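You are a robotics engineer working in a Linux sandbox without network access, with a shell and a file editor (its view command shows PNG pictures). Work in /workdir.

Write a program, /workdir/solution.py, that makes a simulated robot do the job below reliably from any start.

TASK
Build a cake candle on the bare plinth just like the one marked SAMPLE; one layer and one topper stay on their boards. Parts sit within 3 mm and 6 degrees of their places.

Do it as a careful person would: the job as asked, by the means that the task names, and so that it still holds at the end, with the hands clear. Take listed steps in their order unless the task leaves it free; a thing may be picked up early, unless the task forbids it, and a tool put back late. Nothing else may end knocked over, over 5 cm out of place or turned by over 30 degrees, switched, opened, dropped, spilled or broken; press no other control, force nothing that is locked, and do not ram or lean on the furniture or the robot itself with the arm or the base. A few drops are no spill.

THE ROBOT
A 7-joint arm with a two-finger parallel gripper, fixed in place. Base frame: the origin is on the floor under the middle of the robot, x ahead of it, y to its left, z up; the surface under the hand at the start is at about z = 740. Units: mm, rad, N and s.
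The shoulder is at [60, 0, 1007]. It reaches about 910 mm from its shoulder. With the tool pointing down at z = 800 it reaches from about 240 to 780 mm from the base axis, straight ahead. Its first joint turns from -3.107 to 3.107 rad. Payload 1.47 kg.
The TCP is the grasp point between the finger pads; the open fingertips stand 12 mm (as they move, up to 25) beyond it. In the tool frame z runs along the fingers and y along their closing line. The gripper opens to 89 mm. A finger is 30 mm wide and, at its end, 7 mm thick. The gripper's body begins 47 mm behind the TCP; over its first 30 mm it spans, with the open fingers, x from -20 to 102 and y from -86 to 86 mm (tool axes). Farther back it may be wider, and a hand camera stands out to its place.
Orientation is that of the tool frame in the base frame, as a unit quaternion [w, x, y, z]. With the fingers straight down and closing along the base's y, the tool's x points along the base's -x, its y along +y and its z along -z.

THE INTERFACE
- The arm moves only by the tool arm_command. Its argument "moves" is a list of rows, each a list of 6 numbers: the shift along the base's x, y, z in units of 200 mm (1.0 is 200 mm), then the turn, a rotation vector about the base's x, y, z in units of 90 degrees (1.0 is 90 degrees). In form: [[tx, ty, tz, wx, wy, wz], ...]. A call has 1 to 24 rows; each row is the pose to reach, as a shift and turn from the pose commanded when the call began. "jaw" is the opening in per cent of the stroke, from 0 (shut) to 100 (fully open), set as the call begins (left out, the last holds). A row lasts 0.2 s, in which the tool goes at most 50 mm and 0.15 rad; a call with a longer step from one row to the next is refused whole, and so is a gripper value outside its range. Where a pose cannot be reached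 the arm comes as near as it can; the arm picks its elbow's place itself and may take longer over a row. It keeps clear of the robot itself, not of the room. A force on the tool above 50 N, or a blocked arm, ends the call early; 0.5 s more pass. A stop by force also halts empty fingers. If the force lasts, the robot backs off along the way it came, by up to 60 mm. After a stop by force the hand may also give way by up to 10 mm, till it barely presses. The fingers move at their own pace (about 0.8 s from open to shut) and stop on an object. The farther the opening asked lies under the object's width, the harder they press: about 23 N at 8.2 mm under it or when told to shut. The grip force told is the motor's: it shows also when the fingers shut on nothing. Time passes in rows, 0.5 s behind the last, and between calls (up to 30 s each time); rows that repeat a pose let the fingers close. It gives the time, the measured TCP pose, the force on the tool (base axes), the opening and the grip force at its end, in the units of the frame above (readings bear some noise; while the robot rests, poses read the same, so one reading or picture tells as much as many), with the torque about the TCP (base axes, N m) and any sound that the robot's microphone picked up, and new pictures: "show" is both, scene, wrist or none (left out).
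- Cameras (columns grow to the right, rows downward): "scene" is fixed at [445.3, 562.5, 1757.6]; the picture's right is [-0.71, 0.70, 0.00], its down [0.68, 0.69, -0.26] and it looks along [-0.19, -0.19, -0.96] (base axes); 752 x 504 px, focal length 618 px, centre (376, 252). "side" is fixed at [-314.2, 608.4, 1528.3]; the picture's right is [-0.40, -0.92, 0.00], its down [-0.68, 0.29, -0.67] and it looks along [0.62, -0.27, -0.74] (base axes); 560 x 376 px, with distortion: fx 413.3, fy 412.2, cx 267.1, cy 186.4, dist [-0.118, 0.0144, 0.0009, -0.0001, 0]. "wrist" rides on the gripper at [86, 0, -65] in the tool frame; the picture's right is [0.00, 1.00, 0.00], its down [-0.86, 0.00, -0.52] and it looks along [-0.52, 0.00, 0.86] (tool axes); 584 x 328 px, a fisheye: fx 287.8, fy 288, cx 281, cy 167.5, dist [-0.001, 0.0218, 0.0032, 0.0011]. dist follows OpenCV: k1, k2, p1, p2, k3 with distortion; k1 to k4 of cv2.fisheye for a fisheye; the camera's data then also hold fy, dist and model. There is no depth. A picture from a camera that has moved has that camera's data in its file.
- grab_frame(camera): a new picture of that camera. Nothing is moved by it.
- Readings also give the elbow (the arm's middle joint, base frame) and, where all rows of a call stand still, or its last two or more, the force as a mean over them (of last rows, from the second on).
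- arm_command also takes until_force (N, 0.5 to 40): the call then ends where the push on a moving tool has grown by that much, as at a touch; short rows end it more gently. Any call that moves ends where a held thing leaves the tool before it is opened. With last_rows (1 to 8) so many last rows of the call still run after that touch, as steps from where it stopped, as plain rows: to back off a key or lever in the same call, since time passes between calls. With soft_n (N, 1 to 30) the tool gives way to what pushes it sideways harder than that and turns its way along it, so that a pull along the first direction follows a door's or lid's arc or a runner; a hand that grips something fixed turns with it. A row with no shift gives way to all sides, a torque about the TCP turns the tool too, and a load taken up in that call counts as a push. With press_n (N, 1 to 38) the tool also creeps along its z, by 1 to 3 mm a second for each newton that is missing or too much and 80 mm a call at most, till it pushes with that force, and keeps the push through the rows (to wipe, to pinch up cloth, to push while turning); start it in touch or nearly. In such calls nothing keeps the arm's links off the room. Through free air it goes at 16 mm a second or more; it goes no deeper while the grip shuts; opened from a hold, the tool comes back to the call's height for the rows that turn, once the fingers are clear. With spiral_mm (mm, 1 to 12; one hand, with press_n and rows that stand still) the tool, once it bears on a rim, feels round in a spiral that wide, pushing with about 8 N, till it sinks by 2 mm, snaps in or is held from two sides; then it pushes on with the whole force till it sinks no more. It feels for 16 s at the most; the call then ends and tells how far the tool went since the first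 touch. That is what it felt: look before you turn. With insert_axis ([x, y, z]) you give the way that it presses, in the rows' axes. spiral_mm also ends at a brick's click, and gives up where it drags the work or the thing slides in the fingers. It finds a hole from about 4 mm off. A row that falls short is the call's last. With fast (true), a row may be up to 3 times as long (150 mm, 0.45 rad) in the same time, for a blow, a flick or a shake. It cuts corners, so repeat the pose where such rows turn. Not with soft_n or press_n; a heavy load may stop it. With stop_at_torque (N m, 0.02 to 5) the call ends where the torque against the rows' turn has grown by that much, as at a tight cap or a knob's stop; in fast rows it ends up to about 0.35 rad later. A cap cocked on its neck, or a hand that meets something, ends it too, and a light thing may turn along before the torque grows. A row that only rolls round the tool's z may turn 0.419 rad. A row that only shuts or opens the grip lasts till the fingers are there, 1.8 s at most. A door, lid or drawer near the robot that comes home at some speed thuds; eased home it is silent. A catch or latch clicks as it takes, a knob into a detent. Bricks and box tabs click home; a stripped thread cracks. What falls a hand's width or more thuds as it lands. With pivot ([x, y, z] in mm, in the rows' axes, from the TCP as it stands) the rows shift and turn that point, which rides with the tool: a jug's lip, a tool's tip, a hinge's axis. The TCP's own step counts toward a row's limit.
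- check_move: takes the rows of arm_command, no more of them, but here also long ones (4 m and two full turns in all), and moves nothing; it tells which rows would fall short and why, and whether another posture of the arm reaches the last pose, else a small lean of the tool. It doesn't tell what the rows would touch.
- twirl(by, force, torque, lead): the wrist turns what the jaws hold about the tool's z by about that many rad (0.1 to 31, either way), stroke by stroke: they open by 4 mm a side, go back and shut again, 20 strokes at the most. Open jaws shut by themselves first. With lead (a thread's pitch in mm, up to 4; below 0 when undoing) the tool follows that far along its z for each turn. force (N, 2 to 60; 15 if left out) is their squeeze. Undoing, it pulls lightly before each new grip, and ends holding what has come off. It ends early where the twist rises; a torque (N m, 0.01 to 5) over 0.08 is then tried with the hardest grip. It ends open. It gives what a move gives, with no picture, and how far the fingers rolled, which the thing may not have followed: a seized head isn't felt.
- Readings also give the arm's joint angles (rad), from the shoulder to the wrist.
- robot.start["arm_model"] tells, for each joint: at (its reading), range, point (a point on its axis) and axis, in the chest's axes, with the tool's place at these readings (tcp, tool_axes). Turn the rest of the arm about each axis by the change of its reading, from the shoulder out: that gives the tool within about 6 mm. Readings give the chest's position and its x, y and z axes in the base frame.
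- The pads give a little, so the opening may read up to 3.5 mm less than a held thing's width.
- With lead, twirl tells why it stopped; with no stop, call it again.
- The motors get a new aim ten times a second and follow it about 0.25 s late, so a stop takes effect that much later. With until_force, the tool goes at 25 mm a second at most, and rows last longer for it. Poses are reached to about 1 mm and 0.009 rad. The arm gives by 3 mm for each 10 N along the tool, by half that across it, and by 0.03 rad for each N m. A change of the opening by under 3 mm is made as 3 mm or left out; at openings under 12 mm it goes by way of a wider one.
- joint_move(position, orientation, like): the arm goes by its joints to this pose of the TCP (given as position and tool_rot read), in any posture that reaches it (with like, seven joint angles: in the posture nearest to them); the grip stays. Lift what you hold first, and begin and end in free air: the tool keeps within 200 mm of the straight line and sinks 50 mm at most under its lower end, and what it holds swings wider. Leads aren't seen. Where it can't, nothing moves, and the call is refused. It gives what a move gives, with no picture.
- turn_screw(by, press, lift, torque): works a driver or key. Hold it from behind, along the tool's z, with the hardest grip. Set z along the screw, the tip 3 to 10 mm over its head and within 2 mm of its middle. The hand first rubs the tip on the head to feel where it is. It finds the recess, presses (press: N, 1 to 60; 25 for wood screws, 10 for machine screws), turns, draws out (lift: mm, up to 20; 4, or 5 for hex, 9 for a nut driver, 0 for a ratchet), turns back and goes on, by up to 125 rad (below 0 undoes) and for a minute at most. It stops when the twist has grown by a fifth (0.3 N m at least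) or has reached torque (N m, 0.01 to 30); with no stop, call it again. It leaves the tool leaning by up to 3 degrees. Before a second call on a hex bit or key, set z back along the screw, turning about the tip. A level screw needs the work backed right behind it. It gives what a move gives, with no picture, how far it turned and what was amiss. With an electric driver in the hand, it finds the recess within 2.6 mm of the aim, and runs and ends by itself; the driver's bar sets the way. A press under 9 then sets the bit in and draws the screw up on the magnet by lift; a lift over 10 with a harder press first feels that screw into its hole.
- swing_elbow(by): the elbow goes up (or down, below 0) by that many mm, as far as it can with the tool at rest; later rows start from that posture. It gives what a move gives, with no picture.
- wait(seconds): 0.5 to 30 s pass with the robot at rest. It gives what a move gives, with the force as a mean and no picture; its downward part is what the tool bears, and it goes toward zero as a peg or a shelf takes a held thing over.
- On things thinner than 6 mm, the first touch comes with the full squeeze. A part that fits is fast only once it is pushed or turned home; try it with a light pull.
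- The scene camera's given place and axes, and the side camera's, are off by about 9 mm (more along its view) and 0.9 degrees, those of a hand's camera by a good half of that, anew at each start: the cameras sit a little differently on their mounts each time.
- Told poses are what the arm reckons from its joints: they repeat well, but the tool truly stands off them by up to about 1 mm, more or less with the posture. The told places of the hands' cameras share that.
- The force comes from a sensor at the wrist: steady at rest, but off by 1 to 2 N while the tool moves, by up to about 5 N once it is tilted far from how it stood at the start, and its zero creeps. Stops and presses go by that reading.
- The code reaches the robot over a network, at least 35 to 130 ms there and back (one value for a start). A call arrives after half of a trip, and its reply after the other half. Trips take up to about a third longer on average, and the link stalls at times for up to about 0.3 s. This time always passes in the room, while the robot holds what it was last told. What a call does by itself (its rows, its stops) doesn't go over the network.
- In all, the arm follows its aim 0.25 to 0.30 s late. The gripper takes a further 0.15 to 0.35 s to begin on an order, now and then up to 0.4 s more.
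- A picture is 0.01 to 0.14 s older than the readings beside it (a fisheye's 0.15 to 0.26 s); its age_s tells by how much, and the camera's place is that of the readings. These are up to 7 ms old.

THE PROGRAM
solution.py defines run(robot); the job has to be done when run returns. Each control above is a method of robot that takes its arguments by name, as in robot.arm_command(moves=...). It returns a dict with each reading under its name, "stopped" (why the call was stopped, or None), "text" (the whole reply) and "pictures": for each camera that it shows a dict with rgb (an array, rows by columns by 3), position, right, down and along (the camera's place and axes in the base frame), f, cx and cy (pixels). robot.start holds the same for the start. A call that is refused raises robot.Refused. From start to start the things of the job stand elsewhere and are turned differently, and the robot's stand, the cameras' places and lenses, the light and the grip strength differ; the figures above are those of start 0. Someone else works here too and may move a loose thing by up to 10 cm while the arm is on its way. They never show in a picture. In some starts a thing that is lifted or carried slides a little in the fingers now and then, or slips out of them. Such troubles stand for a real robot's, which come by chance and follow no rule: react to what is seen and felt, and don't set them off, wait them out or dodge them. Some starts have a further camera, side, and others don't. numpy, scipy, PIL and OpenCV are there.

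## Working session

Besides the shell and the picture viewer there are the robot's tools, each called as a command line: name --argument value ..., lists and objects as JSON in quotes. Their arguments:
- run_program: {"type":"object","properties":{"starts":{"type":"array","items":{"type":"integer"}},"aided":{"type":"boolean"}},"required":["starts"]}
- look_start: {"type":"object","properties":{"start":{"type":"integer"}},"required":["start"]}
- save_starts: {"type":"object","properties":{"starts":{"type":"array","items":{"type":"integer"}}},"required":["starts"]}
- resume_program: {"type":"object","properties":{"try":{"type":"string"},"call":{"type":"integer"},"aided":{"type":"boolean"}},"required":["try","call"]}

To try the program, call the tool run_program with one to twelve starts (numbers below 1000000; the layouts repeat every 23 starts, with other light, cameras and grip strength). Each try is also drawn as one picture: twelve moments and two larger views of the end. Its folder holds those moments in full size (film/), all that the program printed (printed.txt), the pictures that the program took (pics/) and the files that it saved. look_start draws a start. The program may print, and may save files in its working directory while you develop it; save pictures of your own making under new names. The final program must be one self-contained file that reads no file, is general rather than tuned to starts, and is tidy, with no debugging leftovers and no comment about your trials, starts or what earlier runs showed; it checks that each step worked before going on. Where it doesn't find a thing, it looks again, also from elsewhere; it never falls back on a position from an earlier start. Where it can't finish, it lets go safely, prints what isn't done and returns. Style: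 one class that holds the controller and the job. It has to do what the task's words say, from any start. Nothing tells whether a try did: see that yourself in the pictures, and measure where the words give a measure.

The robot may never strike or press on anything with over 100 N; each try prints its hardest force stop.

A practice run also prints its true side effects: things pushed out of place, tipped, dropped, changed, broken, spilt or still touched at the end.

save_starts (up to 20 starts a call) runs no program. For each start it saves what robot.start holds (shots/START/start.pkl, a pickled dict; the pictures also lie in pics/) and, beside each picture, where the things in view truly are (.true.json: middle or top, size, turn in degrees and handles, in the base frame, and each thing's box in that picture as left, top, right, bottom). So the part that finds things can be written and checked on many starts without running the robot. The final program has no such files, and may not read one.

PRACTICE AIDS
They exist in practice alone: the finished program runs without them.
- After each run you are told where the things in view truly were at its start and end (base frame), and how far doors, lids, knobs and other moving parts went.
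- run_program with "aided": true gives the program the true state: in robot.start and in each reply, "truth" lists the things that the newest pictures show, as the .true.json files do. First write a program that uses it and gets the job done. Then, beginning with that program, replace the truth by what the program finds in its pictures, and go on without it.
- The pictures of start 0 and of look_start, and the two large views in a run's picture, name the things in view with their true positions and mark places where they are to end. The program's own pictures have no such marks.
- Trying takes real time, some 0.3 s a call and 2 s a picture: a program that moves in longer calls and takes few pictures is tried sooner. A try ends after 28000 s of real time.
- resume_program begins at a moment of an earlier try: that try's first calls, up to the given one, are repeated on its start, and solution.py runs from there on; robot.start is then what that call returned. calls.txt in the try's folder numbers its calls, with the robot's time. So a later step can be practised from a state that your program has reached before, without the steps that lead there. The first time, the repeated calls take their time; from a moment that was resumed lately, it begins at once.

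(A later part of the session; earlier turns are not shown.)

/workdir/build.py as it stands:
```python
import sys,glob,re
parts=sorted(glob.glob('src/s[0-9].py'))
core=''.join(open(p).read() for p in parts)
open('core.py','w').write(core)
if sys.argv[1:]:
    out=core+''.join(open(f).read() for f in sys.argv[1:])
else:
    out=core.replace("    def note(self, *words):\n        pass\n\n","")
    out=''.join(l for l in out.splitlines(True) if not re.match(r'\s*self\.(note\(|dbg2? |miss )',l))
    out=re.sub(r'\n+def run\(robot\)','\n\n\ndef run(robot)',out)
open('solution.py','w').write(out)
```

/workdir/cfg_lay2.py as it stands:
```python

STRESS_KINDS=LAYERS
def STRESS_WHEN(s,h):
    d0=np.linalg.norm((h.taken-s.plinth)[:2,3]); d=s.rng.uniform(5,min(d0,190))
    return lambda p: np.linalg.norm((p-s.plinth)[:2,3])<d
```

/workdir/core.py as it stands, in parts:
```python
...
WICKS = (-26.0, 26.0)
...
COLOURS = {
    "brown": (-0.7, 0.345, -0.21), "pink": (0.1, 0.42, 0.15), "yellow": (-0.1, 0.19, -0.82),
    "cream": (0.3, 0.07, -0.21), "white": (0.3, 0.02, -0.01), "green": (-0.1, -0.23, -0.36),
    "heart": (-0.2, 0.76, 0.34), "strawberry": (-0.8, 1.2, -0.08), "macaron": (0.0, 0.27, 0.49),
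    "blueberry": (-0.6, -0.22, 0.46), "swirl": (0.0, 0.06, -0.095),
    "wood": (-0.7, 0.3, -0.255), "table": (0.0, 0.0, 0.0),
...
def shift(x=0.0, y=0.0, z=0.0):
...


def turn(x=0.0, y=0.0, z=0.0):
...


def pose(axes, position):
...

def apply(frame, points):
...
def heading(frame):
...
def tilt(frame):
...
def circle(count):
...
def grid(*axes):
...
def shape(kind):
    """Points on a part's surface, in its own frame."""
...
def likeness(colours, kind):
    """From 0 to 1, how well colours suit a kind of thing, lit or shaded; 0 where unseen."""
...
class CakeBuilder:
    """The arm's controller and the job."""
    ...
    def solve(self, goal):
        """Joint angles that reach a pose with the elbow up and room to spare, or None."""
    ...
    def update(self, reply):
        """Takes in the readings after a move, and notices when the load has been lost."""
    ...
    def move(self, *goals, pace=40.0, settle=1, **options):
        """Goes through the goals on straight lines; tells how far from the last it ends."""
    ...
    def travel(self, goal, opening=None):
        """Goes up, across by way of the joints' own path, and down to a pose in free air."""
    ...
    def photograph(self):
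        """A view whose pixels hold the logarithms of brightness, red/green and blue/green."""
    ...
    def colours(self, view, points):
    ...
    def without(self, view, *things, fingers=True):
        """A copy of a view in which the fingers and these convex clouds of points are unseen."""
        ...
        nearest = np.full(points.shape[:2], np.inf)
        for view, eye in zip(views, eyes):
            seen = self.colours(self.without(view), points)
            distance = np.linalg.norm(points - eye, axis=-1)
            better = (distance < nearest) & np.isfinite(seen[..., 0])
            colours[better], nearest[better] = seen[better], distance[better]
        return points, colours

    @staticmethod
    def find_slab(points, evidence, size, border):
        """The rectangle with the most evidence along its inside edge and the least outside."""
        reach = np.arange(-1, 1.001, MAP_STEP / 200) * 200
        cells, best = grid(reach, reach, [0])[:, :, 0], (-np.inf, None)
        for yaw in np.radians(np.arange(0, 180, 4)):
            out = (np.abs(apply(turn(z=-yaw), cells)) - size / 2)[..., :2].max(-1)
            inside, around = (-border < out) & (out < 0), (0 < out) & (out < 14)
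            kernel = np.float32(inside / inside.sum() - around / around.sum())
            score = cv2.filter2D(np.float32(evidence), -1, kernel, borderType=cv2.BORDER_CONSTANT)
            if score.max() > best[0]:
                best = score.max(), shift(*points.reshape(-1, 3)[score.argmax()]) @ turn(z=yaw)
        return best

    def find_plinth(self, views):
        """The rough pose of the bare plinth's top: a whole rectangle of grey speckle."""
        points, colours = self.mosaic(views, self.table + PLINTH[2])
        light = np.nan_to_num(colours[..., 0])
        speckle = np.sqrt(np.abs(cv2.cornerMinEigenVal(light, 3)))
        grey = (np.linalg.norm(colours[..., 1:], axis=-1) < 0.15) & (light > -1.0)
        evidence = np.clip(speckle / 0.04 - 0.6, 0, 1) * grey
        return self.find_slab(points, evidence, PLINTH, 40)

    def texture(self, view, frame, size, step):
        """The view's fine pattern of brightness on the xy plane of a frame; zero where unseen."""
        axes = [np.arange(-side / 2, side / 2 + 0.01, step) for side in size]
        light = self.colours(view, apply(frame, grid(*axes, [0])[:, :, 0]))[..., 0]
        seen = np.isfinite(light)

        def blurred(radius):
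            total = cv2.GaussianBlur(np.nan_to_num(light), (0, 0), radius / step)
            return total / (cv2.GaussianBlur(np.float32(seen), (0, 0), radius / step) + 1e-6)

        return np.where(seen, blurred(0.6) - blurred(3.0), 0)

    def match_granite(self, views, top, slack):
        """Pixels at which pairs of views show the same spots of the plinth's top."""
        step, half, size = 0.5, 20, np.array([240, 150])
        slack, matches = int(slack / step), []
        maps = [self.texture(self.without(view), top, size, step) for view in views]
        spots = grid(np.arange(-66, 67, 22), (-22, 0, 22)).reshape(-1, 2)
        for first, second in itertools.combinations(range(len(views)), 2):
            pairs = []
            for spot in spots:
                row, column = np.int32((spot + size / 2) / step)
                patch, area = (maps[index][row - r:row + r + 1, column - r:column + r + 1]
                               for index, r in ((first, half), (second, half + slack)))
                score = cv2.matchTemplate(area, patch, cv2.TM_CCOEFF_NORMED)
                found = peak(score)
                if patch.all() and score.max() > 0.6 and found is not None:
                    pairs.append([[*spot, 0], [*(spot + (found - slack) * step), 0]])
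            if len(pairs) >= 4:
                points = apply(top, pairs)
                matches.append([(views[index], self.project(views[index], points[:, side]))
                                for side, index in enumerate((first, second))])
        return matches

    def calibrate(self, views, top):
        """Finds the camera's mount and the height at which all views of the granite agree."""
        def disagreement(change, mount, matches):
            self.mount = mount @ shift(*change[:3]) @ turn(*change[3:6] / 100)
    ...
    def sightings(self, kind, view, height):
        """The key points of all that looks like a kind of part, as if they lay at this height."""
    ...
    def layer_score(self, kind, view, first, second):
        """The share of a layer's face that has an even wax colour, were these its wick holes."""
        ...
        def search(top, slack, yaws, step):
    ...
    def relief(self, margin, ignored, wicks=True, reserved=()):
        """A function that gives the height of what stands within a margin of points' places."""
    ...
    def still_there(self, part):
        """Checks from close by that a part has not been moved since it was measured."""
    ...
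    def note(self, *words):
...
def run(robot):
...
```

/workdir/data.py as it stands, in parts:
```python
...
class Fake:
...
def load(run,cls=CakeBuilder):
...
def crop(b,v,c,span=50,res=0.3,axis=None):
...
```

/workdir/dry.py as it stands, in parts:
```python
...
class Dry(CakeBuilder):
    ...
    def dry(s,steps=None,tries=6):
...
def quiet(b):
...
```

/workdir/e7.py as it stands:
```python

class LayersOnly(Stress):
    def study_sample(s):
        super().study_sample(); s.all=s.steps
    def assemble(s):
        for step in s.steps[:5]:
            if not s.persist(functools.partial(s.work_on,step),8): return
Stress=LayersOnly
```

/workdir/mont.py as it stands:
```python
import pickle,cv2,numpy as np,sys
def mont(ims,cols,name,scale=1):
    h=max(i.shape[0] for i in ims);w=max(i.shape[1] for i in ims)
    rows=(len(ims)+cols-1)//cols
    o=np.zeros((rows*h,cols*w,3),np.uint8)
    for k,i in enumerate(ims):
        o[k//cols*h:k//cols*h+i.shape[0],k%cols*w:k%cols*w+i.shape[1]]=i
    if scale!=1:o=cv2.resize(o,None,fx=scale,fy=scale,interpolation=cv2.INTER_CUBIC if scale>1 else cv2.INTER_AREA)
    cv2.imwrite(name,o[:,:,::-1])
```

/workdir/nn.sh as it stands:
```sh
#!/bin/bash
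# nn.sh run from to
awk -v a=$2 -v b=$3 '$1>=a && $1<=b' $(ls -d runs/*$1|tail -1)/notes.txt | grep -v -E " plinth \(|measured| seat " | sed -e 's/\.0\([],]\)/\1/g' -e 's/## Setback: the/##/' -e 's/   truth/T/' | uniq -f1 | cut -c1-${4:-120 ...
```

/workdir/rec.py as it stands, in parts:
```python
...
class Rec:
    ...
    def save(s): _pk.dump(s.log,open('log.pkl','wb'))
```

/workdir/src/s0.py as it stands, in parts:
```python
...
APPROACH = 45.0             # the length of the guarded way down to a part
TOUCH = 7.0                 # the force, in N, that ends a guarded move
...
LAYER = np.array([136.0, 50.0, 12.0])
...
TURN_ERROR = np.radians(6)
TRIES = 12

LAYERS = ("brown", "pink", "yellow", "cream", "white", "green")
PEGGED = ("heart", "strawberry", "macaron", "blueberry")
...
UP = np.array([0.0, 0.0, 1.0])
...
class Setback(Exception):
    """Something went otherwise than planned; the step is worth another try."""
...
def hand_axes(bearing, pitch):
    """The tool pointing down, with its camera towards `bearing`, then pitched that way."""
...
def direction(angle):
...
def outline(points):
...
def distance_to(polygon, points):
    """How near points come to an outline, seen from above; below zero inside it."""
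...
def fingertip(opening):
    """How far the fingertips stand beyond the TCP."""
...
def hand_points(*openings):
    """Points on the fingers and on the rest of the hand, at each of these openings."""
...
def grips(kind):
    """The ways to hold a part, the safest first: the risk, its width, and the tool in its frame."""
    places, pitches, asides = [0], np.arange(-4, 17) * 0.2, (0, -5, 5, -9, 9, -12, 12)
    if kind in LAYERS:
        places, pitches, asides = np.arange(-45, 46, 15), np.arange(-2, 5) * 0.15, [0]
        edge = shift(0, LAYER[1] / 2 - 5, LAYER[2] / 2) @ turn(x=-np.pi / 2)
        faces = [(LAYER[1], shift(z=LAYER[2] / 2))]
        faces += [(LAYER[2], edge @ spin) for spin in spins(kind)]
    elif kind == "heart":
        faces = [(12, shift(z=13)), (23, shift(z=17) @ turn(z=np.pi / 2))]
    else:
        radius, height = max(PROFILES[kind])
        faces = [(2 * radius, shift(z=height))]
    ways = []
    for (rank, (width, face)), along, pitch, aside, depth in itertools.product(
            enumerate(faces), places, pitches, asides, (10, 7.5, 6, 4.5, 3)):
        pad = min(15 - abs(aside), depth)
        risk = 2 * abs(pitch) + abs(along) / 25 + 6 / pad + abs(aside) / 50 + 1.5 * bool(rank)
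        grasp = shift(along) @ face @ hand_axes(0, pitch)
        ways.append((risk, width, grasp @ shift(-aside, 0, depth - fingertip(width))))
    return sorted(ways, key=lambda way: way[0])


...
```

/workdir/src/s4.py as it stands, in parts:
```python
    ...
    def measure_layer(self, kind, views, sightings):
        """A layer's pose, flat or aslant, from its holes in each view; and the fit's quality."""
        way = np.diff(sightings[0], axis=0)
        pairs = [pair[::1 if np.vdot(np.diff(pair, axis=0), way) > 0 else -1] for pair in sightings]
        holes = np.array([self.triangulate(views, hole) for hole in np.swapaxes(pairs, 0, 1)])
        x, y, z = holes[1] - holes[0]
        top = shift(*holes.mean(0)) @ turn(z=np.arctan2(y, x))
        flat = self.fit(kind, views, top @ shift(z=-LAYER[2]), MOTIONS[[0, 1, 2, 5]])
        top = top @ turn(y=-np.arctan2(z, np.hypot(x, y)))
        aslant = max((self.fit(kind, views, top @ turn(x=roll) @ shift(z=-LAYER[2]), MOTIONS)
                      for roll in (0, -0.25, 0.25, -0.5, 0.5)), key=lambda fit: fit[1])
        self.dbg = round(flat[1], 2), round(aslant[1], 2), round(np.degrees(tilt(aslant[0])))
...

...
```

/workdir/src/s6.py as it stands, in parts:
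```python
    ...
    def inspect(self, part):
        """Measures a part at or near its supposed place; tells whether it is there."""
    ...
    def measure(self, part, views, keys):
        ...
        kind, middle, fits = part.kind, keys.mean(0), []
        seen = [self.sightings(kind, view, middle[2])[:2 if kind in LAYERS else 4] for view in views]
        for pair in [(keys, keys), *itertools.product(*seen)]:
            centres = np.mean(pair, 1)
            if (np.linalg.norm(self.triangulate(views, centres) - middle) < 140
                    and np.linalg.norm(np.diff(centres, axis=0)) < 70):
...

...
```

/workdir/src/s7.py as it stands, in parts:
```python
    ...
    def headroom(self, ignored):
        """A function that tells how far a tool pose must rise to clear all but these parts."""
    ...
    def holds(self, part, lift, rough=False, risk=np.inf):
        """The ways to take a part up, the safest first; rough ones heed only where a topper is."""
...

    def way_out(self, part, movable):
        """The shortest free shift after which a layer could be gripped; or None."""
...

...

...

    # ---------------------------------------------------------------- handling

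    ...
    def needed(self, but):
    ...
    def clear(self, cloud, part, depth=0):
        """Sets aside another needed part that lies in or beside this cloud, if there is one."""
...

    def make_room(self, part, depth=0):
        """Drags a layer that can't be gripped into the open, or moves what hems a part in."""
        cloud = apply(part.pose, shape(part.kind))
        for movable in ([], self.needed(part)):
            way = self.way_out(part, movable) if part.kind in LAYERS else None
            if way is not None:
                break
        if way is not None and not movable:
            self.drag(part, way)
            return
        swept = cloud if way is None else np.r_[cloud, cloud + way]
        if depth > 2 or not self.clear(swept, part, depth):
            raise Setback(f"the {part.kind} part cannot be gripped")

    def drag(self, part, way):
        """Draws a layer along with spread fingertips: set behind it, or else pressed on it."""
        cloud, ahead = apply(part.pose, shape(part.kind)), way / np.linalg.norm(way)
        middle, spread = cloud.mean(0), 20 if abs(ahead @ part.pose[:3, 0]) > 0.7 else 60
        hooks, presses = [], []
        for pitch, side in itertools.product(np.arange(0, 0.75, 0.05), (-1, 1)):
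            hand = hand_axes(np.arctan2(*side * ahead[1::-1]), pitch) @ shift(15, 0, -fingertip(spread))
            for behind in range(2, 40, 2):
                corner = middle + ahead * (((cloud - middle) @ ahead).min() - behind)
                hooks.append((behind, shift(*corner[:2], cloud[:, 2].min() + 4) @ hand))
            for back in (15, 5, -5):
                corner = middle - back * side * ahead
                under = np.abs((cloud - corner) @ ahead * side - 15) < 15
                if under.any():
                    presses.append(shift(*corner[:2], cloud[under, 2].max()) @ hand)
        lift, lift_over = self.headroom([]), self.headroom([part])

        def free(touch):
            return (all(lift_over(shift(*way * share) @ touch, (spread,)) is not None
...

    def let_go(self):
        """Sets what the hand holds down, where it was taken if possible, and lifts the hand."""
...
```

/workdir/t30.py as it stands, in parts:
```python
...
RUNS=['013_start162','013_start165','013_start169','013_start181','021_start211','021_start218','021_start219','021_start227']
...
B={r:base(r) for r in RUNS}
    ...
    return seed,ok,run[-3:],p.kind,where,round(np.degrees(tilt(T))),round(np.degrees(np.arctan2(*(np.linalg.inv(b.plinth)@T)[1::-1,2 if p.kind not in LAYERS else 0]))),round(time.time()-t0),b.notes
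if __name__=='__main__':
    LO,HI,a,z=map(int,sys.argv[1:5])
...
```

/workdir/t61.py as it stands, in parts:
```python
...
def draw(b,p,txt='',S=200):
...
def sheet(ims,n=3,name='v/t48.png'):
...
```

View /workdir/v/t48.png

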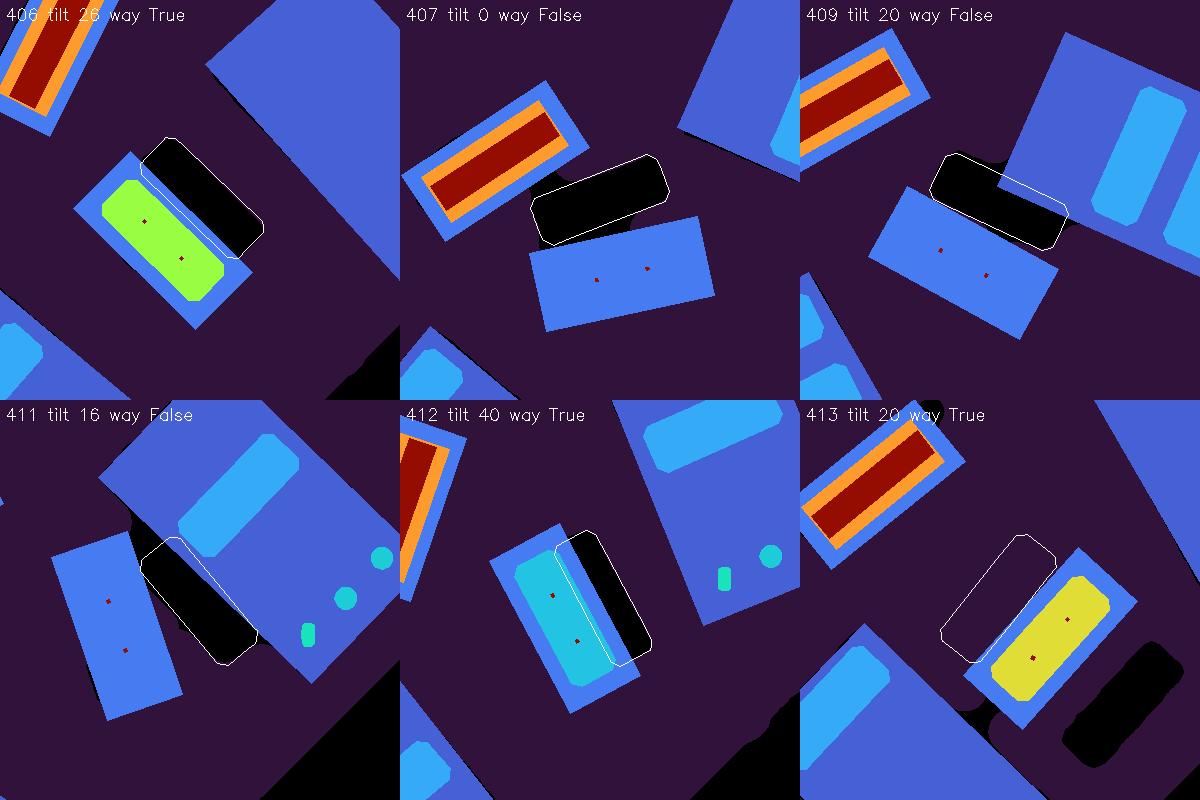

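```bash
cd /workdir && grep -h "RING" runs/*/notes.txt | sed -e 's/\.0\([],]\)/\1/g' | cut -c1-90 | head -50; cat > t62.py <<'EOF'
from data import *
import re
for p in sorted(glob.glob('runs/*/notes.txt')):
    N=open(p).read().split('\n'); run=p.split('/')[1]
    for i,l in enumerate(N):
        m=re.search(r'FORCED DROP (brown|pink|yellow|cream|white) (.*)',l)
        if m:
            t=next((x for x in N[i:] if 'truth '+m[1] in x),''); t=re.search(r'\[(.*?)\] tilt (\d+) yaw (\S+) \| (\w+)',t)
            if t: print(run[:3],run[-3:],m[1][:2],int(float(t[1].split(',')[2])),'t'+t[2],t[4][0],end=' | ')
EOF
python3 t62.py
```

```text
 137 RING cream d 36 [3, -75, -10] tilt 180 yaw 0
  68 RING brown d 27 [2, 1, 7] tilt 0 yaw 1
 101 RING pink d 35 [1, -0, 19] tilt 0 yaw 0
 136 RING yellow d 9 [0, -0, 31] tilt 0 yaw 1
 169 RING cream d 46 [1, -59, 1] tilt 161 yaw -5
 115 RING yellow d 18 [-1, -0, 31] tilt 0 yaw -1
 135 RING cream d 24 [-3, -105, -11] tilt 0 yaw -1
 164 RING cream d 20 [-1, -0, 41] tilt 0 yaw 0
 213 RING cream d 51 [2, -65, -10] tilt 180 yaw 1
 133 RING cream d 6 [-1, -1, 41] tilt 0 yaw 0
 135 RING cream d 47 [-1, 66, -3] tilt 161 yaw 0
 112 RING yellow d 42 [4, 54, 0] tilt 25 yaw 0
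031 406 br 758 t14 f | 031 406 pi 770 t0 f | 031 406 ye 746 t0 f | 031 406 cr 756 t24 f | 031 407 br 746 t0 f | 031 408 pi 756 t9 f | 031 408 ye 786 t0 f | 031 408 cr 754 t7 f | 031 408 wh 746 t180 f | 031 409 br 753 t18 f | 031 410 br 758 t10 f | 031 410 pi 761 t40 L | 031 411 br 753 t14 f | 031 412 br 746 t0 L | 031 412 pi 761 t39 L | 031 413 br 755 t23 f | 031 413 pi 771 t35 f | 031 413 ye 757 t27 L | 031 413 wh 755 t18 f | 
```

```bash
cd /workdir && cat > t63.py <<'EOF'
# layers dropped beside the plinth, resting on whatever is there
from t30 import *
def rest(relief,flat,k=1.0):
    S=grid(np.linspace(-66,66,23),np.linspace(-24,24,13)).reshape(-1,2)
    h=relief(apply(flat,np.c_[S*(1,k),0*S[:,0]]))
    z,a,c=optimize.linprog([1,0,0],-np.c_[np.ones(len(S)),S*(1,k)],-h,bounds=(None,None)).x
    return shift(z=z)@flat@turn(x=np.arctan(c),y=-np.arctan(a))
def rest2(relief,xy,yaw):
    flat=shift(*xy)@turn(z=yaw); T=rest(relief,flat); return rest(relief,flat,np.cos(min(tilt(T),0.7)))
class D2(Dry):
    def drag(s,part,way):
        c0=apply(part.pose,shape(part.kind)).mean(0); r=CakeBuilder.drag(s,part,way)
        c=apply(part.pose,shape(part.kind)).mean(0)
        if r is not False: part.pose=rest2(s.relief(0,[part]),(c0+way)[:2],heading(part.pose))
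        return r
def setup(seed):
    rng=np.random.default_rng(seed); run=RUNS[seed%len(RUNS)]; start,mems,bare=B[run]
    f=Fake(); f.start=start; b=D2(f); n=int(rng.integers(0,5))
    for k,v in pickle.loads(mems[n]).items(): setattr(b,k,v)
    for q in b.parts: q.dropped=False
    b.bare=bare; quiet(b); st=b.steps[n]; p=[q for q in b.parts if q.kind==st.kind][0]; R=b.relief(0,[p]); b.setbacks=1
    for _ in range(1000):
        if rng.random()<0.7: x,y,a=rng.normal()*8,rng.choice([-1,1])*rng.uniform(40,90),rng.normal()*0.08
        else: x,y,a=rng.uniform(-150,150),rng.uniform(-130,130),rng.normal()*0.4
        T=rest2(R,apply(b.plinth,[x,y,0])[:2],heading(b.plinth)+a)
        if tilt(T)<0.75 and T[2,3]<b.table+35: p.pose=T; break
    return b,p,st
def case4(seed):
    b,p,st=setup(seed); where=apply(np.linalg.inv(b.plinth),p.pose[:3,3]).round(); tl=round(np.degrees(tilt(p.pose))); t0=time.time()
    try: ok=b.dry([st],8)
    except Exception as e: ok=False; b.notes.append(repr(e))
    return seed,ok,p.kind,where,tl,round(time.time()-t0),b.notes
if __name__=='__main__':
    a,z=map(int,sys.argv[1:3])
    with mp.Pool(2) as pool: R=pool.map(case4,range(a,z),1)
    print(sum(r[1] for r in R),len(R),'time',np.percentile([r[5] for r in R],[50,90,100]),'actions',np.bincount([sum(n.startswith(('pick','drag')) for n in r[6]) for r in R]),'drags',sum(any(n.startswith('drag') for n in r[6]) for r in R))
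    print('tilts',np.histogram([r[4] for r in R],[0,3,12,22,32,50])[0],'failed',[r[0] for r in R if not r[1]])
    for r in [r for r in R if not r[1]][:int(sys.argv[3])]: print(*r[:6],' | '.join(r[6])[:110])
EOF
timeout 570 python3 t63.py 0 100 0
```

```text
69 100 time [1. 1. 5.] actions [31 29 39  0  1] drags 40
tilts [43 12 25 14  6] failed [0, 3, 5, 8, 11, 16, 20, 22, 26, 28, 29, 30, 32, 33, 38, 54, 56, 57, 62, 64, 67, 71, 72, 73, 80, 84, 85, 88, 94, 96, 99]
```

```bash
cd /workdir && python3 - <<'EOF'
def sub(f,a,b):
    s=open(f).read(); assert s.count(a)==1,(f,a,s.count(a)); open(f,'w').write(s.replace(a,b))
def between(f,a,z,b):
    s=open(f).read(); i=s.index(a); j=s.index(z,i); open(f,'w').write(s[:i]+b+s[j:])
sub('src/s0.py','''        faces = [(LAYER[1], shift(z=LAYER[2] / 2))]
''','''        faces = [(LAYER[1], shift(z=9))]
        faces += [(LAYER[1], shift(z=7.5) @ turn(x=roll)) for roll in (-0.12, 0.12)]
''')
between('src/s7.py','    def way_out(','    # ---------------------------------------------------------------- handling','''    @staticmethod
    def resting(flat, relief):
        """The pose in which a layer would come to rest if it were let down at this level one."""
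        spots = grid(np.linspace(-66, 66, 23), np.linspace(-24, 24, 13), [1]).reshape(-1, 3)
        along, across, height = optimize.linprog(
            UP, -spots, -relief(apply(flat, spots)), bounds=(None, None)).x
        return shift(z=height) @ flat @ turn(x=np.arctan(across), y=-np.arctan(along))

    def ways_out(self, part, movable):
        """The free shifts after which a layer could be gripped, the shortest first."""
        relief, lift = self.relief(1, [part, *movable]), self.headroom([part, *movable])
        points, table = apply(part.pose, shape(part.kind)[::3]), outline(self.bare.data)
        passable = np.maximum(self.relief(2, [part, *movable])(points), points[:, 2].min() + 3)
        flat = shift(*points.mean(0)[:2]) @ turn(z=heading(part.pose))

        def suits(way):
            moved = Record(kind=part.kind, pose=self.resting(shift(*way) @ flat, relief))
            return (distance_to(table, [moved.pose[:3, 3]]) < 0 and tilt(moved.pose) < 0.35
                    and next(self.holds(moved, lift, risk=RISK), None))

        guides = [heading(guide) for guide in (flat, self.plinth, self.sample, *self.boards)]
        outs = direction(np.add.outer(guides, np.arange(4) * np.pi / 2).ravel())
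        for length, out in itertools.product(range(15, 180, 10), outs):
            swept = points + np.arange(length, 0, -5)[:, None, None] * out
            if np.all(relief(swept) <= passable) and suits(out * length) and suits(out * (length - 8)):
                yield out * length

    def shoves(self, part, way):
        """Poses from which the fingertips could shove a layer: set behind it, or pressed on it."""
        cloud, ahead = apply(part.pose, shape(part.kind)), way / np.linalg.norm(way)
        middle, lift = cloud.mean(0), self.headroom([part])
        spreads = 20 if abs(ahead @ part.pose[:3, 0]) > 0.7 else 60, 0
        for pressed, pitch, back, quarter in itertools.product(
                (False, True), np.arange(8) * 0.1, (15, 5, -5), range(4)):
            bearing, spread = np.arctan2(*ahead[1::-1]) + quarter * np.pi / 2, spreads[quarter % 2]
            edge = middle - back * direction(bearing)
            tool = shift(*edge) @ hand_axes(bearing, pitch) @ shift(15, 0, -fingertip(spread))
            if pressed:
                under = np.abs((cloud - edge) @ direction(bearing) - 15) < 15
                tools = [shift(z=cloud[under, 2].max() - edge[2]) @ tool]
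            else:
                hand = apply(tool, np.concatenate(hand_points(spread)))
                front = (hand[hand[:, 2] < cloud[:, 2].max() + 2] @ ahead).max()
                tool = shift(*ahead * ((cloud @ ahead).min() - front - 3)) @ tool
                tools = [shift(z=rise) @ tool for rise in (-2, 1)]
            for tool in tools:
                path = [shift(*way * share) @ tool for share in np.linspace(0, 1, 8)]
                if (all(lift(step, (spread,)) is not None for step in path)
                        and all(self.solve(end) is not None
                                for end in (shift(z=APPROACH) @ tool, tool, path[-1]))):
                    yield Record(tool=tool, spread=spread, pressed=pressed, way=way)

''')
between('src/s7.py','    def make_room(','    def let_go(','''    def make_room(self, part, depth=0):
        """Drags a layer that can't be gripped into the open, or moves what hems a part in."""
        cloud = apply(part.pose, shape(part.kind))
        if part.kind in LAYERS:
            shoves = (shove for way in self.ways_out(part, []) for shove in self.shoves(part, way))
            shove = next(shoves, None)
            if shove:
                return self.drag(part, shove)
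            cloud = np.r_[cloud, cloud + next(self.ways_out(part, self.needed(part)), 0)]
        if depth > 2 or not self.clear(cloud, part, depth):
            raise Setback(f"the {part.kind} part cannot be gripped")

    def drag(self, part, shove):
        """Draws a layer along with the fingertips."""
        way, ahead = shove.way, shove.way / np.linalg.norm(shove.way)
        self.note("drag", part.kind, way.round(), round(np.pi - tilt(shove.tool), 2), shove.spread, "press" * shove.pressed, (shove.tool - part.pose)[:3, 3].round())
        self.travel(shift(z=APPROACH) @ shove.tool, shove.spread)
        if not self.still_there(part):
            raise Setback(f"the {part.kind} part has been moved")
        if self.move(shove.tool, pace=8, until_force=3) > 5:
            raise Setback(f"something is in the way at the {part.kind} part")
        if shove.pressed:
            strokes = int(np.linalg.norm(way) / 30) + 1
            for stroke in [np.zeros(3)] + [way / strokes] * strokes:
                self.move(shift(*stroke) @ self.tool, pace=1.5, settle=3, press_n=TOUCH,
                          insert_axis=[0, 0, -1])
        else:
            self.move(shift(*way + 3 * ahead) @ shove.tool, pace=8, until_force=TOUCH)
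        part.pose = shift(*(self.tool - shove.tool)[:2, 3]) @ part.pose
        self.move(shift(*15 * UP - 3 * ahead) @ self.tool, settle=0)

''')
sub('src/s0.py','''TRIES = 12
''','''TRIES = 12
RISK = 2.1
''')
sub('t63.py','''    def drag(s,part,way):
        c0=apply(part.pose,shape(part.kind)).mean(0); r=CakeBuilder.drag(s,part,way)
''','''    def drag(s,part,shove):
        way=shove.way; c0=apply(part.pose,shape(part.kind)).mean(0); r=CakeBuilder.drag(s,part,shove)
''')
EOF
python3 build.py; timeout 570 python3 t63.py 0 100 20
```

```text
89 100 time [ 2.  4. 13.] actions [10 47 41  1  0  0  0  0  1] drags 43
tilts [43 12 25 14  6] failed [0, 5, 22, 24, 29, 30, 38, 54, 85, 88, 94]
0 False white [32. 60. -5.] 15 3 SETBACK the white part cannot be gripped
5 False cream [  5. -56.  16.] 34 3 SETBACK the cream part cannot be gripped
22 False cream [-10. -73. -16.] 0 5 SETBACK the cream part cannot be gripped
24 False pink [ -9. -65. -16.] 0 13 drag pink [13.  7.  0.] 0.0 20  [-76. -40.  29.] | drag pink [13.  7.  0.] 0.0 20  [-76. -40.  32.] | drag pin
29 False white [ -1. -53.  -6.] 23 2 SETBACK the white part cannot be gripped
30 False brown [ -8. -70. -16.] 0 4 SETBACK the brown part cannot be gripped
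38 False pink [  6. -72. -16.] 0 4 SETBACK the pink part cannot be gripped
54 False pink [ 10. -69. -16.] 0 3 SETBACK the pink part cannot be gripped
85 False cream [ -7. -64. -16.] 0 3 SETBACK the cream part cannot be gripped
88 False yellow [57. 49. -4.] 33 2 SETBACK the yellow part cannot be gripped
94 False brown [  4. -84.  -7.] 21 1 SETBACK the brown part cannot be gripped
```

```bash
cd /workdir && cat > t64.py <<'EOF'
from t63 import *
from t61 import draw,sheet
ims=[]
for s in map(int,sys.argv[1:]):
    b,p,st=setup(s); W=list(b.ways_out(p,[])); ims.append(draw(b,p,f'{s} t{np.degrees(tilt(p.pose)):.0f} r{np.linalg.norm(p.pose[:2,3]-b.shoulder[:2]):.0f} ways {len(W)}',160))
    for w in W: cv2.circle(ims[-1],(int(160-w[1]),int(160-w[0])),2,(0,255,0),-1)
sheet(ims,4)
EOF
python3 t64.py 0 5 22 24 29 30 38 54 85 88 94
```

```text
(no output)
```

View /workdir/v/t48.png

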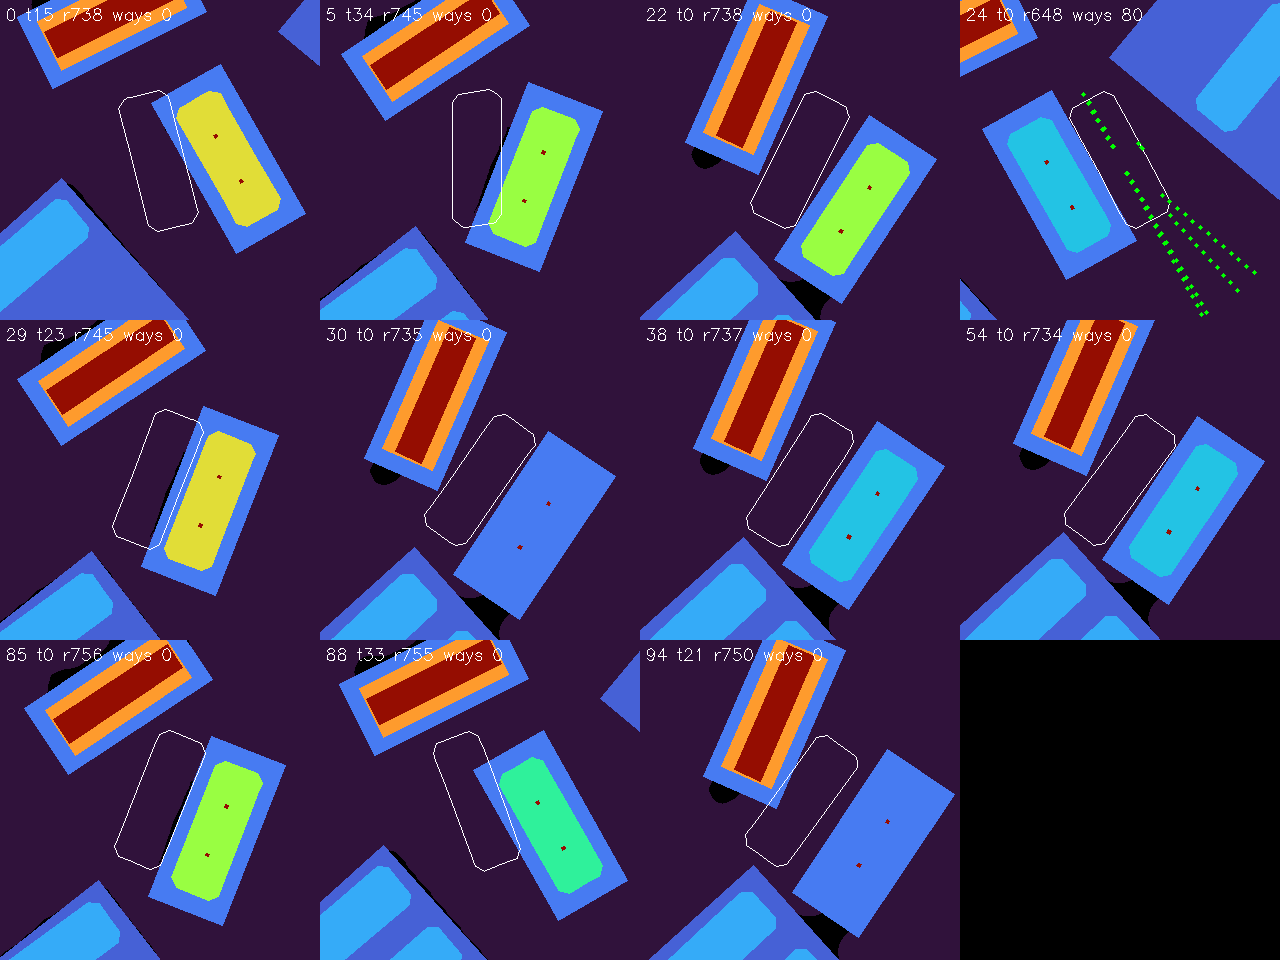

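```bash
cd /workdir && sed -i 's/np.linspace(-66, 66, 23), np.linspace(-24, 24, 13), \[1\]/np.linspace(-62, 62, 22), np.linspace(-21, 21, 11), [1]/' src/s7.py && sed -i 's/^RISK = 2.1/RISK = 3.6/' src/s0.py && python3 build.py && timeout 570 python3 t63.py 0 100 20
```

```text
90 100 time [ 2.   7.1 15. ] actions [10 47 43] drags 43
tilts [43 12 25 14  6] failed [0, 5, 22, 29, 30, 38, 54, 85, 88, 94]
0 False white [32. 60. -5.] 15 4 SETBACK the white part cannot be gripped
5 False cream [  5. -56.  16.] 34 6 SETBACK the cream part cannot be gripped
22 False cream [-10. -73. -16.] 0 15 SETBACK the cream part cannot be gripped
29 False white [ -1. -53.  -6.] 23 5 SETBACK the white part cannot be gripped
30 False brown [ -8. -70. -16.] 0 13 SETBACK the brown part cannot be gripped
38 False pink [  6. -72. -16.] 0 13 SETBACK the pink part cannot be gripped
54 False pink [ 10. -69. -16.] 0 8 SETBACK the pink part cannot be gripped
85 False cream [ -7. -64. -16.] 0 7 SETBACK the cream part cannot be gripped
88 False yellow [57. 49. -4.] 33 6 SETBACK the yellow part cannot be gripped
94 False brown [  4. -84.  -7.] 21 1 SETBACK the brown part cannot be gripped
```

```bash
cd /workdir && sed -i 's/shift(z=7.5) @ turn(x=roll)) for roll in (-0.12, 0.12)/shift(z=9) @ turn(x=roll)) for roll in (-0.12, 0.12)/' src/s0.py && python3 build.py && cat > t65.py <<'EOF'
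from t63 import *
with mp.Pool(2) as pool:
    for r in pool.map(case4,list(map(int,sys.argv[1:])),1): print(*r[:6],' | '.join(r[6])[:200])
b,p,st=setup(0)
for pitch in (0,0.06,0.12,0.2,0.3):
    print(pitch,[max(r for r in range(600,900,2) if b.solve(shift(*(np.r_[b.shoulder[:2],z]+r*direction(0.8)))@hand_axes(0.8,pitch)) is not None) for z in (770,815,880)])
EOF
python3 t65.py 0 5 22 29 30 38 54 85 88 94
```

```text
0 False white [32. 60. -5.] 15 5 SETBACK the white part cannot be gripped
5 False cream [  5. -56.  16.] 34 6 SETBACK the cream part cannot be gripped
22 False cream [-10. -73. -16.] 0 17 SETBACK the cream part cannot be gripped
29 False white [ -1. -53.  -6.] 23 6 SETBACK the white part cannot be gripped
30 True brown [ -8. -70. -16.] 0 6 drag brown [119. -83.   0.] 0.3 0  [-63.  47.  32.] | pick brown [-0.   2.3 28.5] 0.12  | thread [0. 0. 0.] 15.4
38 False pink [  6. -72. -16.] 0 12 SETBACK the pink part cannot be gripped
54 True pink [ 10. -69. -16.] 0 4 drag pink [137. -92.   0.] 0.2 0 press [-3. -4. 39.] | pick pink [ 0.   2.3 28.5] 0.12  | thread [0. 0. 0.] 3.4
85 False cream [ -7. -64. -16.] 0 7 SETBACK the cream part cannot be gripped
88 False yellow [57. 49. -4.] 33 6 SETBACK the yellow part cannot be gripped
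94 False brown [  4. -84.  -7.] 21 1 SETBACK the brown part cannot be gripped
0 [718, 716, 706]
0.06 [732, 730, 722]
0.12 [746, 746, 738]
0.2 [764, 764, 758]
0.3 [786, 786, 782]
```

```bash
cd /workdir && python3 - <<'EOF'
def sub(f,a,b):
    s=open(f).read(); assert s.count(a)==1,(f,a,s.count(a)); open(f,'w').write(s.replace(a,b))
sub('src/s0.py','''        faces = [(LAYER[1], shift(z=9))]
        faces += [(LAYER[1], shift(z=9) @ turn(x=roll)) for roll in (-0.12, 0.12)]
''','''        faces = [(LAYER[1], shift(z=9) @ turn(x=roll)) for roll in (0, -0.12, 0.12)]
''')
sub('src/s0.py','RISK = 3.6\n','')
sub('src/s7.py','''        def suits(way):''','''        def suits(way, risk):''')
sub('src/s7.py','risk=RISK','risk=risk')
sub('src/s7.py','''        for length, out in itertools.product(range(15, 180, 10), outs):
''','''        for risk, length, out in itertools.product((1.5, 3.6), range(15, 180, 10), outs):
''')
sub('src/s7.py','''            if np.all(relief(swept) <= passable) and suits(out * length) and suits(out * (length - 8)):
''','''            if (np.all(relief(swept) <= passable)
                    and all(suits(out * (length - short), risk) for short in (0, 8))):
''')
EOF
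python3 build.py; cat > t66.py <<'EOF'
from data import *
from PIL import Image
import re,os
# cache of all looks at dropped layers in the stress runs
out=[]
for run in sorted(glob.glob('runs/03[1-9]_*/notes.txt')):
    N=open(run).read().split('\n'); run=run.split('/')[1]; L=None
    if os.path.exists(f'cache/looks_{run}.pkl'): continue
    out=[]; L=pickle.load(open(f'runs/{run}/log.pkl','rb')); f=Fake(); f.start=L[0]['reply']
    for l in N:
        m=re.match(r' *(\d+) +truth (brown|pink|yellow|cream|white) \[(.*?)\] tilt (\d+) yaw (\S+) \| (\w+)',l)
        if not m: continue
        call,kind,c,tl=int(m[1]),m[2],np.array(eval(m[3])),int(m[4])
        if tl in (0,180) and m[6]=='found': continue
        if sum(np.linalg.norm(o['c']-c)<3 for o in out)>=3: continue
        calls=[]
        for i in range(call,0,-1):
            if i<call and ('mem2' in L[i] or any('Setback' in a for a in L[i].get('after',[]))) or len(calls)==4: break
            if L[i]['call']=='grab_frame': calls.insert(0,i)
        b=CakeBuilder(f); b.__dict__.update(pickle.loads(L[calls[0]]['mem'])); V=[]
        for i in calls:
            b.state=[e['reply'] for e in L[:i+1] if 'tool_rot' in e['reply']][-1]; f.reply=L[i]['reply']; V.append(b.photograph())
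        out.append(dict(run=run,call=call,kind=kind,c=c,tilt=tl,yaw=float(m[5]),res=m[6],mem=L[calls[0]]['mem'],V=V,start=L[0]['reply'],granite=L[0]['granite']))
    pickle.dump(out,open(f'cache/looks_{run}.pkl','wb'))
EOF
python3 t66.py; cat > looks.py <<'EOF'
from data import *
from PIL import Image
LOOKS=[o for f in sorted(glob.glob('cache/looks_*.pkl')) for o in pickle.load(open(f,'rb'))]
def builder(o):
    f=Fake(); f.start=o['start']; b=CakeBuilder(f); b.__dict__.update(pickle.loads(o['mem'])); b.granite=o['granite']; return b
if __name__=='__main__':
    rows=[]
    for o in LOOKS:
        if o['res']=='LOST' and len(rows)<6:
            b=builder(o); print(o['run'],o['call'],o['kind'],o['tilt'],len(o['V']))
            r=[crop(b,v,o['c'],190,0.95) for v in o['V']]; rows.append(np.hstack(r+[r[0]*0]*(4-len(r))))
    while len(rows)%2: rows.append(rows[0]*0)
    Image.fromarray(np.vstack([np.hstack(rows[i:i+2]) for i in range(0,len(rows),2)])).save('v/t50.png')
EOF
python3 looks.py
```

```text
031_start410 103 pink 40 4
031_start410 163 pink 40 4
031_start410 247 pink 40 4
031_start412 66 brown 0 4
031_start412 231 pink 39 4
031_start412 287 pink 39 4
```

View /workdir/v/t50.png

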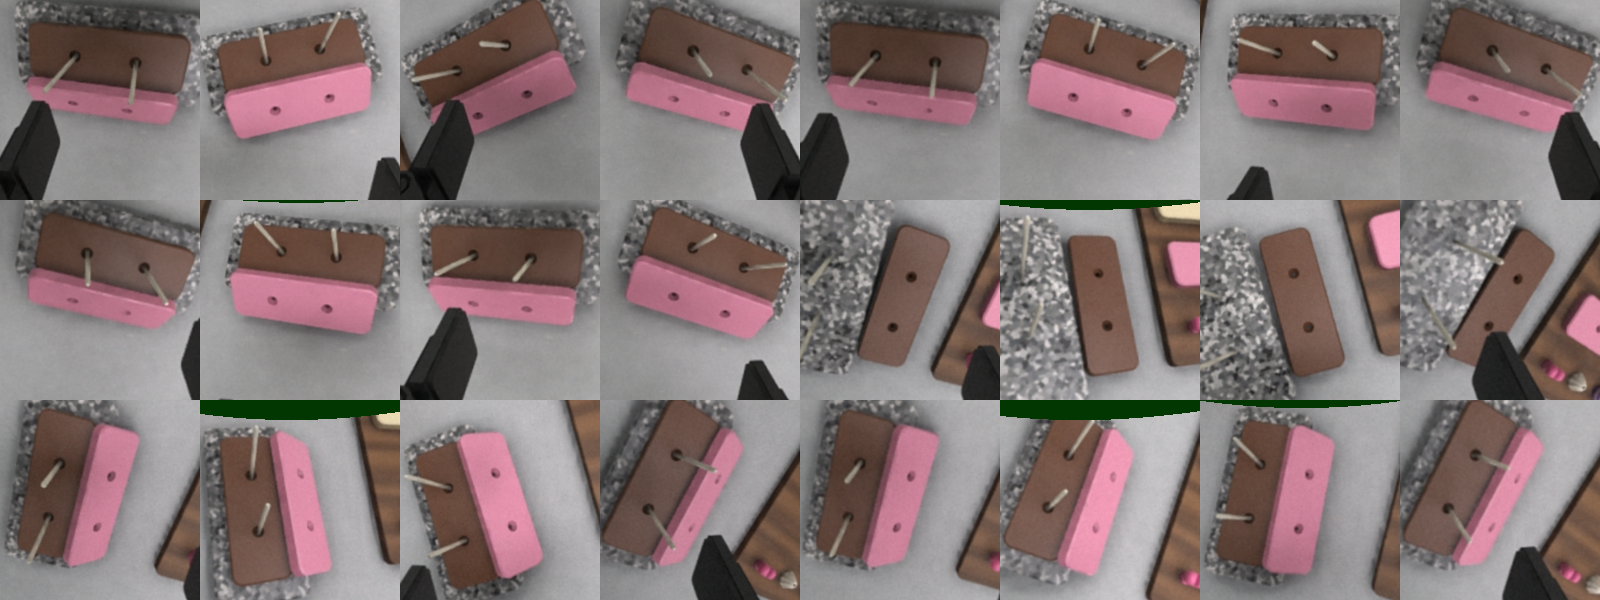

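```bash
cd /workdir && cat > t67.py <<'EOF'
from looks import *
o=[o for o in LOOKS if o['res']=='LOST' and o['kind']=='brown'][0]; b=builder(o); print(o['c'],o['yaw'],[p.pose[:3,3].round() for p in b.parts if p.kind=='brown'])
T=shift(*o['c']+[0,0,6])@turn(z=np.radians(o['yaw']))
for v in o['V']:
    v=b.without(v); face=b.colours(v,apply(T,grid(np.linspace(-60,60,21),(-19,-14,-9,9,14,19),[0])))[:,:,0]
    print(np.nanmedian(face,(0,1)),np.mean(likeness(face,'brown')>0.4).round(2),round(b.layer_score('brown',v,*apply(T,[[-26,0,0],[26,0,0]])),2),[s.mean(0).round() for s in b.sightings('brown',v,758)])
print(COLOURS['brown'],COLOURS['wood'])
EOF
python3 t67.py; ./nn.sh 031_start412 55 100 | head; ./nn.sh 031_start413 40 480 | grep -n -B3 -A3 LOST | cut -c1-110 | head -24
```

```text
[458. 309. 746.] 25.0 [array([425., 371., 745.])]
[-0.46  0.25 -0.1 ] 0.64 0.64 []
[-0.48  0.31 -0.16] 0.94 0.94 [array([456., 310., 758.])]
[-0.47  0.29 -0.14] 0.99 0.99 [array([457., 308., 758.])]
[-0.48  0.29 -0.13] 0.48 0 []
(-0.7, 0.345, -0.21) (-0.7, 0.3, -0.255)
  57 FORCED DROP brown [425, 371, 878]
  58 ## brown part slipped out of the fingers.
  66 T brown [458, 309, 746] tilt 0 yaw 25.0 | LOST [-33.3, 62, 5.4] tilt 0
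  94 T brown [458, 309, 746] tilt 0 yaw 25.0 | found [0.1, -0.4, -0.6] tilt 0
  94 ## brown part is out of reach.
27- 144 close yellow 0.81 [0.2, 0.1, 0]
28- 152 FORCED DROP yellow [292, 406, 879]
29- 153 ## yellow part slipped out of the fingers.
30: 163 T yellow [256, 368, 757] tilt 27 yaw -42.0 | LOST [35.3, 37.4, -4.6] tilt 0
31: 219 T yellow [256, 368, 757] tilt 27 yaw -42.0 | LOST [34.8, 38, 25.4] tilt 0
32- 219 ## yellow part was not found.
33: 299 T yellow [256, 368, 757] tilt 27 yaw -42.0 | LOST [35, 37.8, 25.4] tilt 0
34- 299 ## yellow part was not found.
35- 355 T yellow [256, 368, 757] tilt 27 yaw -42.0 | found [-0.4, -0.4, -1] tilt 31
36- 355 drag yellow [-37, -41, 0] 0.0  [0, 0, 37]
```

```bash
cd /workdir && python3 - <<'EOF'
def sub(f,a,b):
    s=open(f).read(); assert s.count(a)==1,(f,a,s.count(a)); open(f,'w').write(s.replace(a,b))
sub('src/s6.py','''        seen = [self.sightings(kind, view, middle[2])[:2 if kind in LAYERS else 4] for view in views]
        for pair in [(keys, keys), *itertools.product(*seen)]:
''','''        count = 2 if kind in LAYERS else 4
        seen = [self.sightings(kind, view, middle[2])[:count] for view in views]
        pairs = [(keys, keys), *itertools.product(*seen)]
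        # Where just one view shows a layer's holes, their spacing tells how far away they are.
        for eye, sightings in zip(map(self.eye, views), seen):
            for holes in sightings if kind in LAYERS and not all(seen) else ():
                scale = np.ptp(WICKS) / np.linalg.norm(holes[1] - holes[0])
                pairs.append([eye + (holes - eye) * scale] * 2)
        for pair in pairs:
''')
sub('src/s4.py','''for roll in (0, -0.25, 0.25, -0.5, 0.5)), key''','''for roll in np.arange(-4, 5) * 0.25), key''')
EOF
python3 build.py; cat > t68.py <<'EOF'
from looks import *
import multiprocessing as mp,sys
def one(i):
    o=LOOKS[i]; b=builder(o); p=[q for q in b.parts if q.kind==o['kind']][-1]; V=o['V']; N=[]
    b.note=lambda *w:N.append(w); it=iter(V+V); b.look=lambda *a,**k: next(it); b.track_plinth=lambda v:True; t=time.time()
    ok=b.inspect(p); c=apply(p.pose,[0,0,6]); tl=min(o['tilt'],180-o['tilt'])
    return o['run'][-3:],o['call'],o['kind'],o['res'],'->',ok,(c-o['c']).round(1),tl,round(np.degrees(tilt(p.pose))),round((np.degrees(heading(p.pose))-o['yaw']+90)%180-90),max(n[2] for n in N if n[0]=='measured').round(2),round(time.time()-t)
with mp.Pool(2) as P: R=P.map(one,range(len(LOOKS)),1)
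for r in R:
    if r[3]=='LOST' or not r[5] or np.abs(r[6]).max()>1.8 or abs(r[7]-r[8])>3: print(*r)
print(len(R))
EOF
python3 t68.py
```

```text
406 61 brown found -> True [-0.3 -0.5 -0.7] 14 18 0 0.88 0
406 184 cream found -> True [ 0.6 -0.7 -0.9] 24 28 0 0.75 0
410 103 pink LOST -> True [-0.2 -1.  -0.1] 40 41 0 0.93 0
410 163 pink LOST -> True [-0.4 -0.8 -0.5] 40 40 0 0.91 0
410 247 pink LOST -> True [-0.1 -0.7  0.4] 40 41 0 0.92 0
412 66 brown LOST -> True [ 0.2 -1.1 -0.6] 0 0 0 0.84 0
412 231 pink LOST -> True [-0.1  0.  -1.5] 39 40 0 0.92 0
412 287 pink LOST -> True [-0.4  0.1 -2. ] 39 40 0 0.92 0
412 369 pink LOST -> True [-0.3  0.1 -2.2] 39 40 0 0.93 0
413 163 yellow LOST -> True [-0.1 -0.3 -0.7] 27 29 -1 0.77 0
413 219 yellow LOST -> True [-0.2 -0.3 -0.2] 27 32 0 0.82 0
413 299 yellow LOST -> True [-0.2 -0.3 -0.7] 27 30 0 0.79 0
413 477 white found -> True [ 0.1  1.2 -2.1] 18 24 0 0.73 1
26
```

```bash
cd /workdir && sed -i "s/            if not s.persist(functools.partial(s.work_on,step),8): return/            if not s.persist(functools.partial(s.work_on,step),8): return\n        s.steps=s.steps[:5]/" e7.py && python3 build.py rec.py dev.py cfg_lay2.py stress.py e7.py && rm -rf runs/00[1-9]_*/pics runs/01*/pics runs/02[0-8]*/pics; du -sh runs
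```

```text
12G	runs
```

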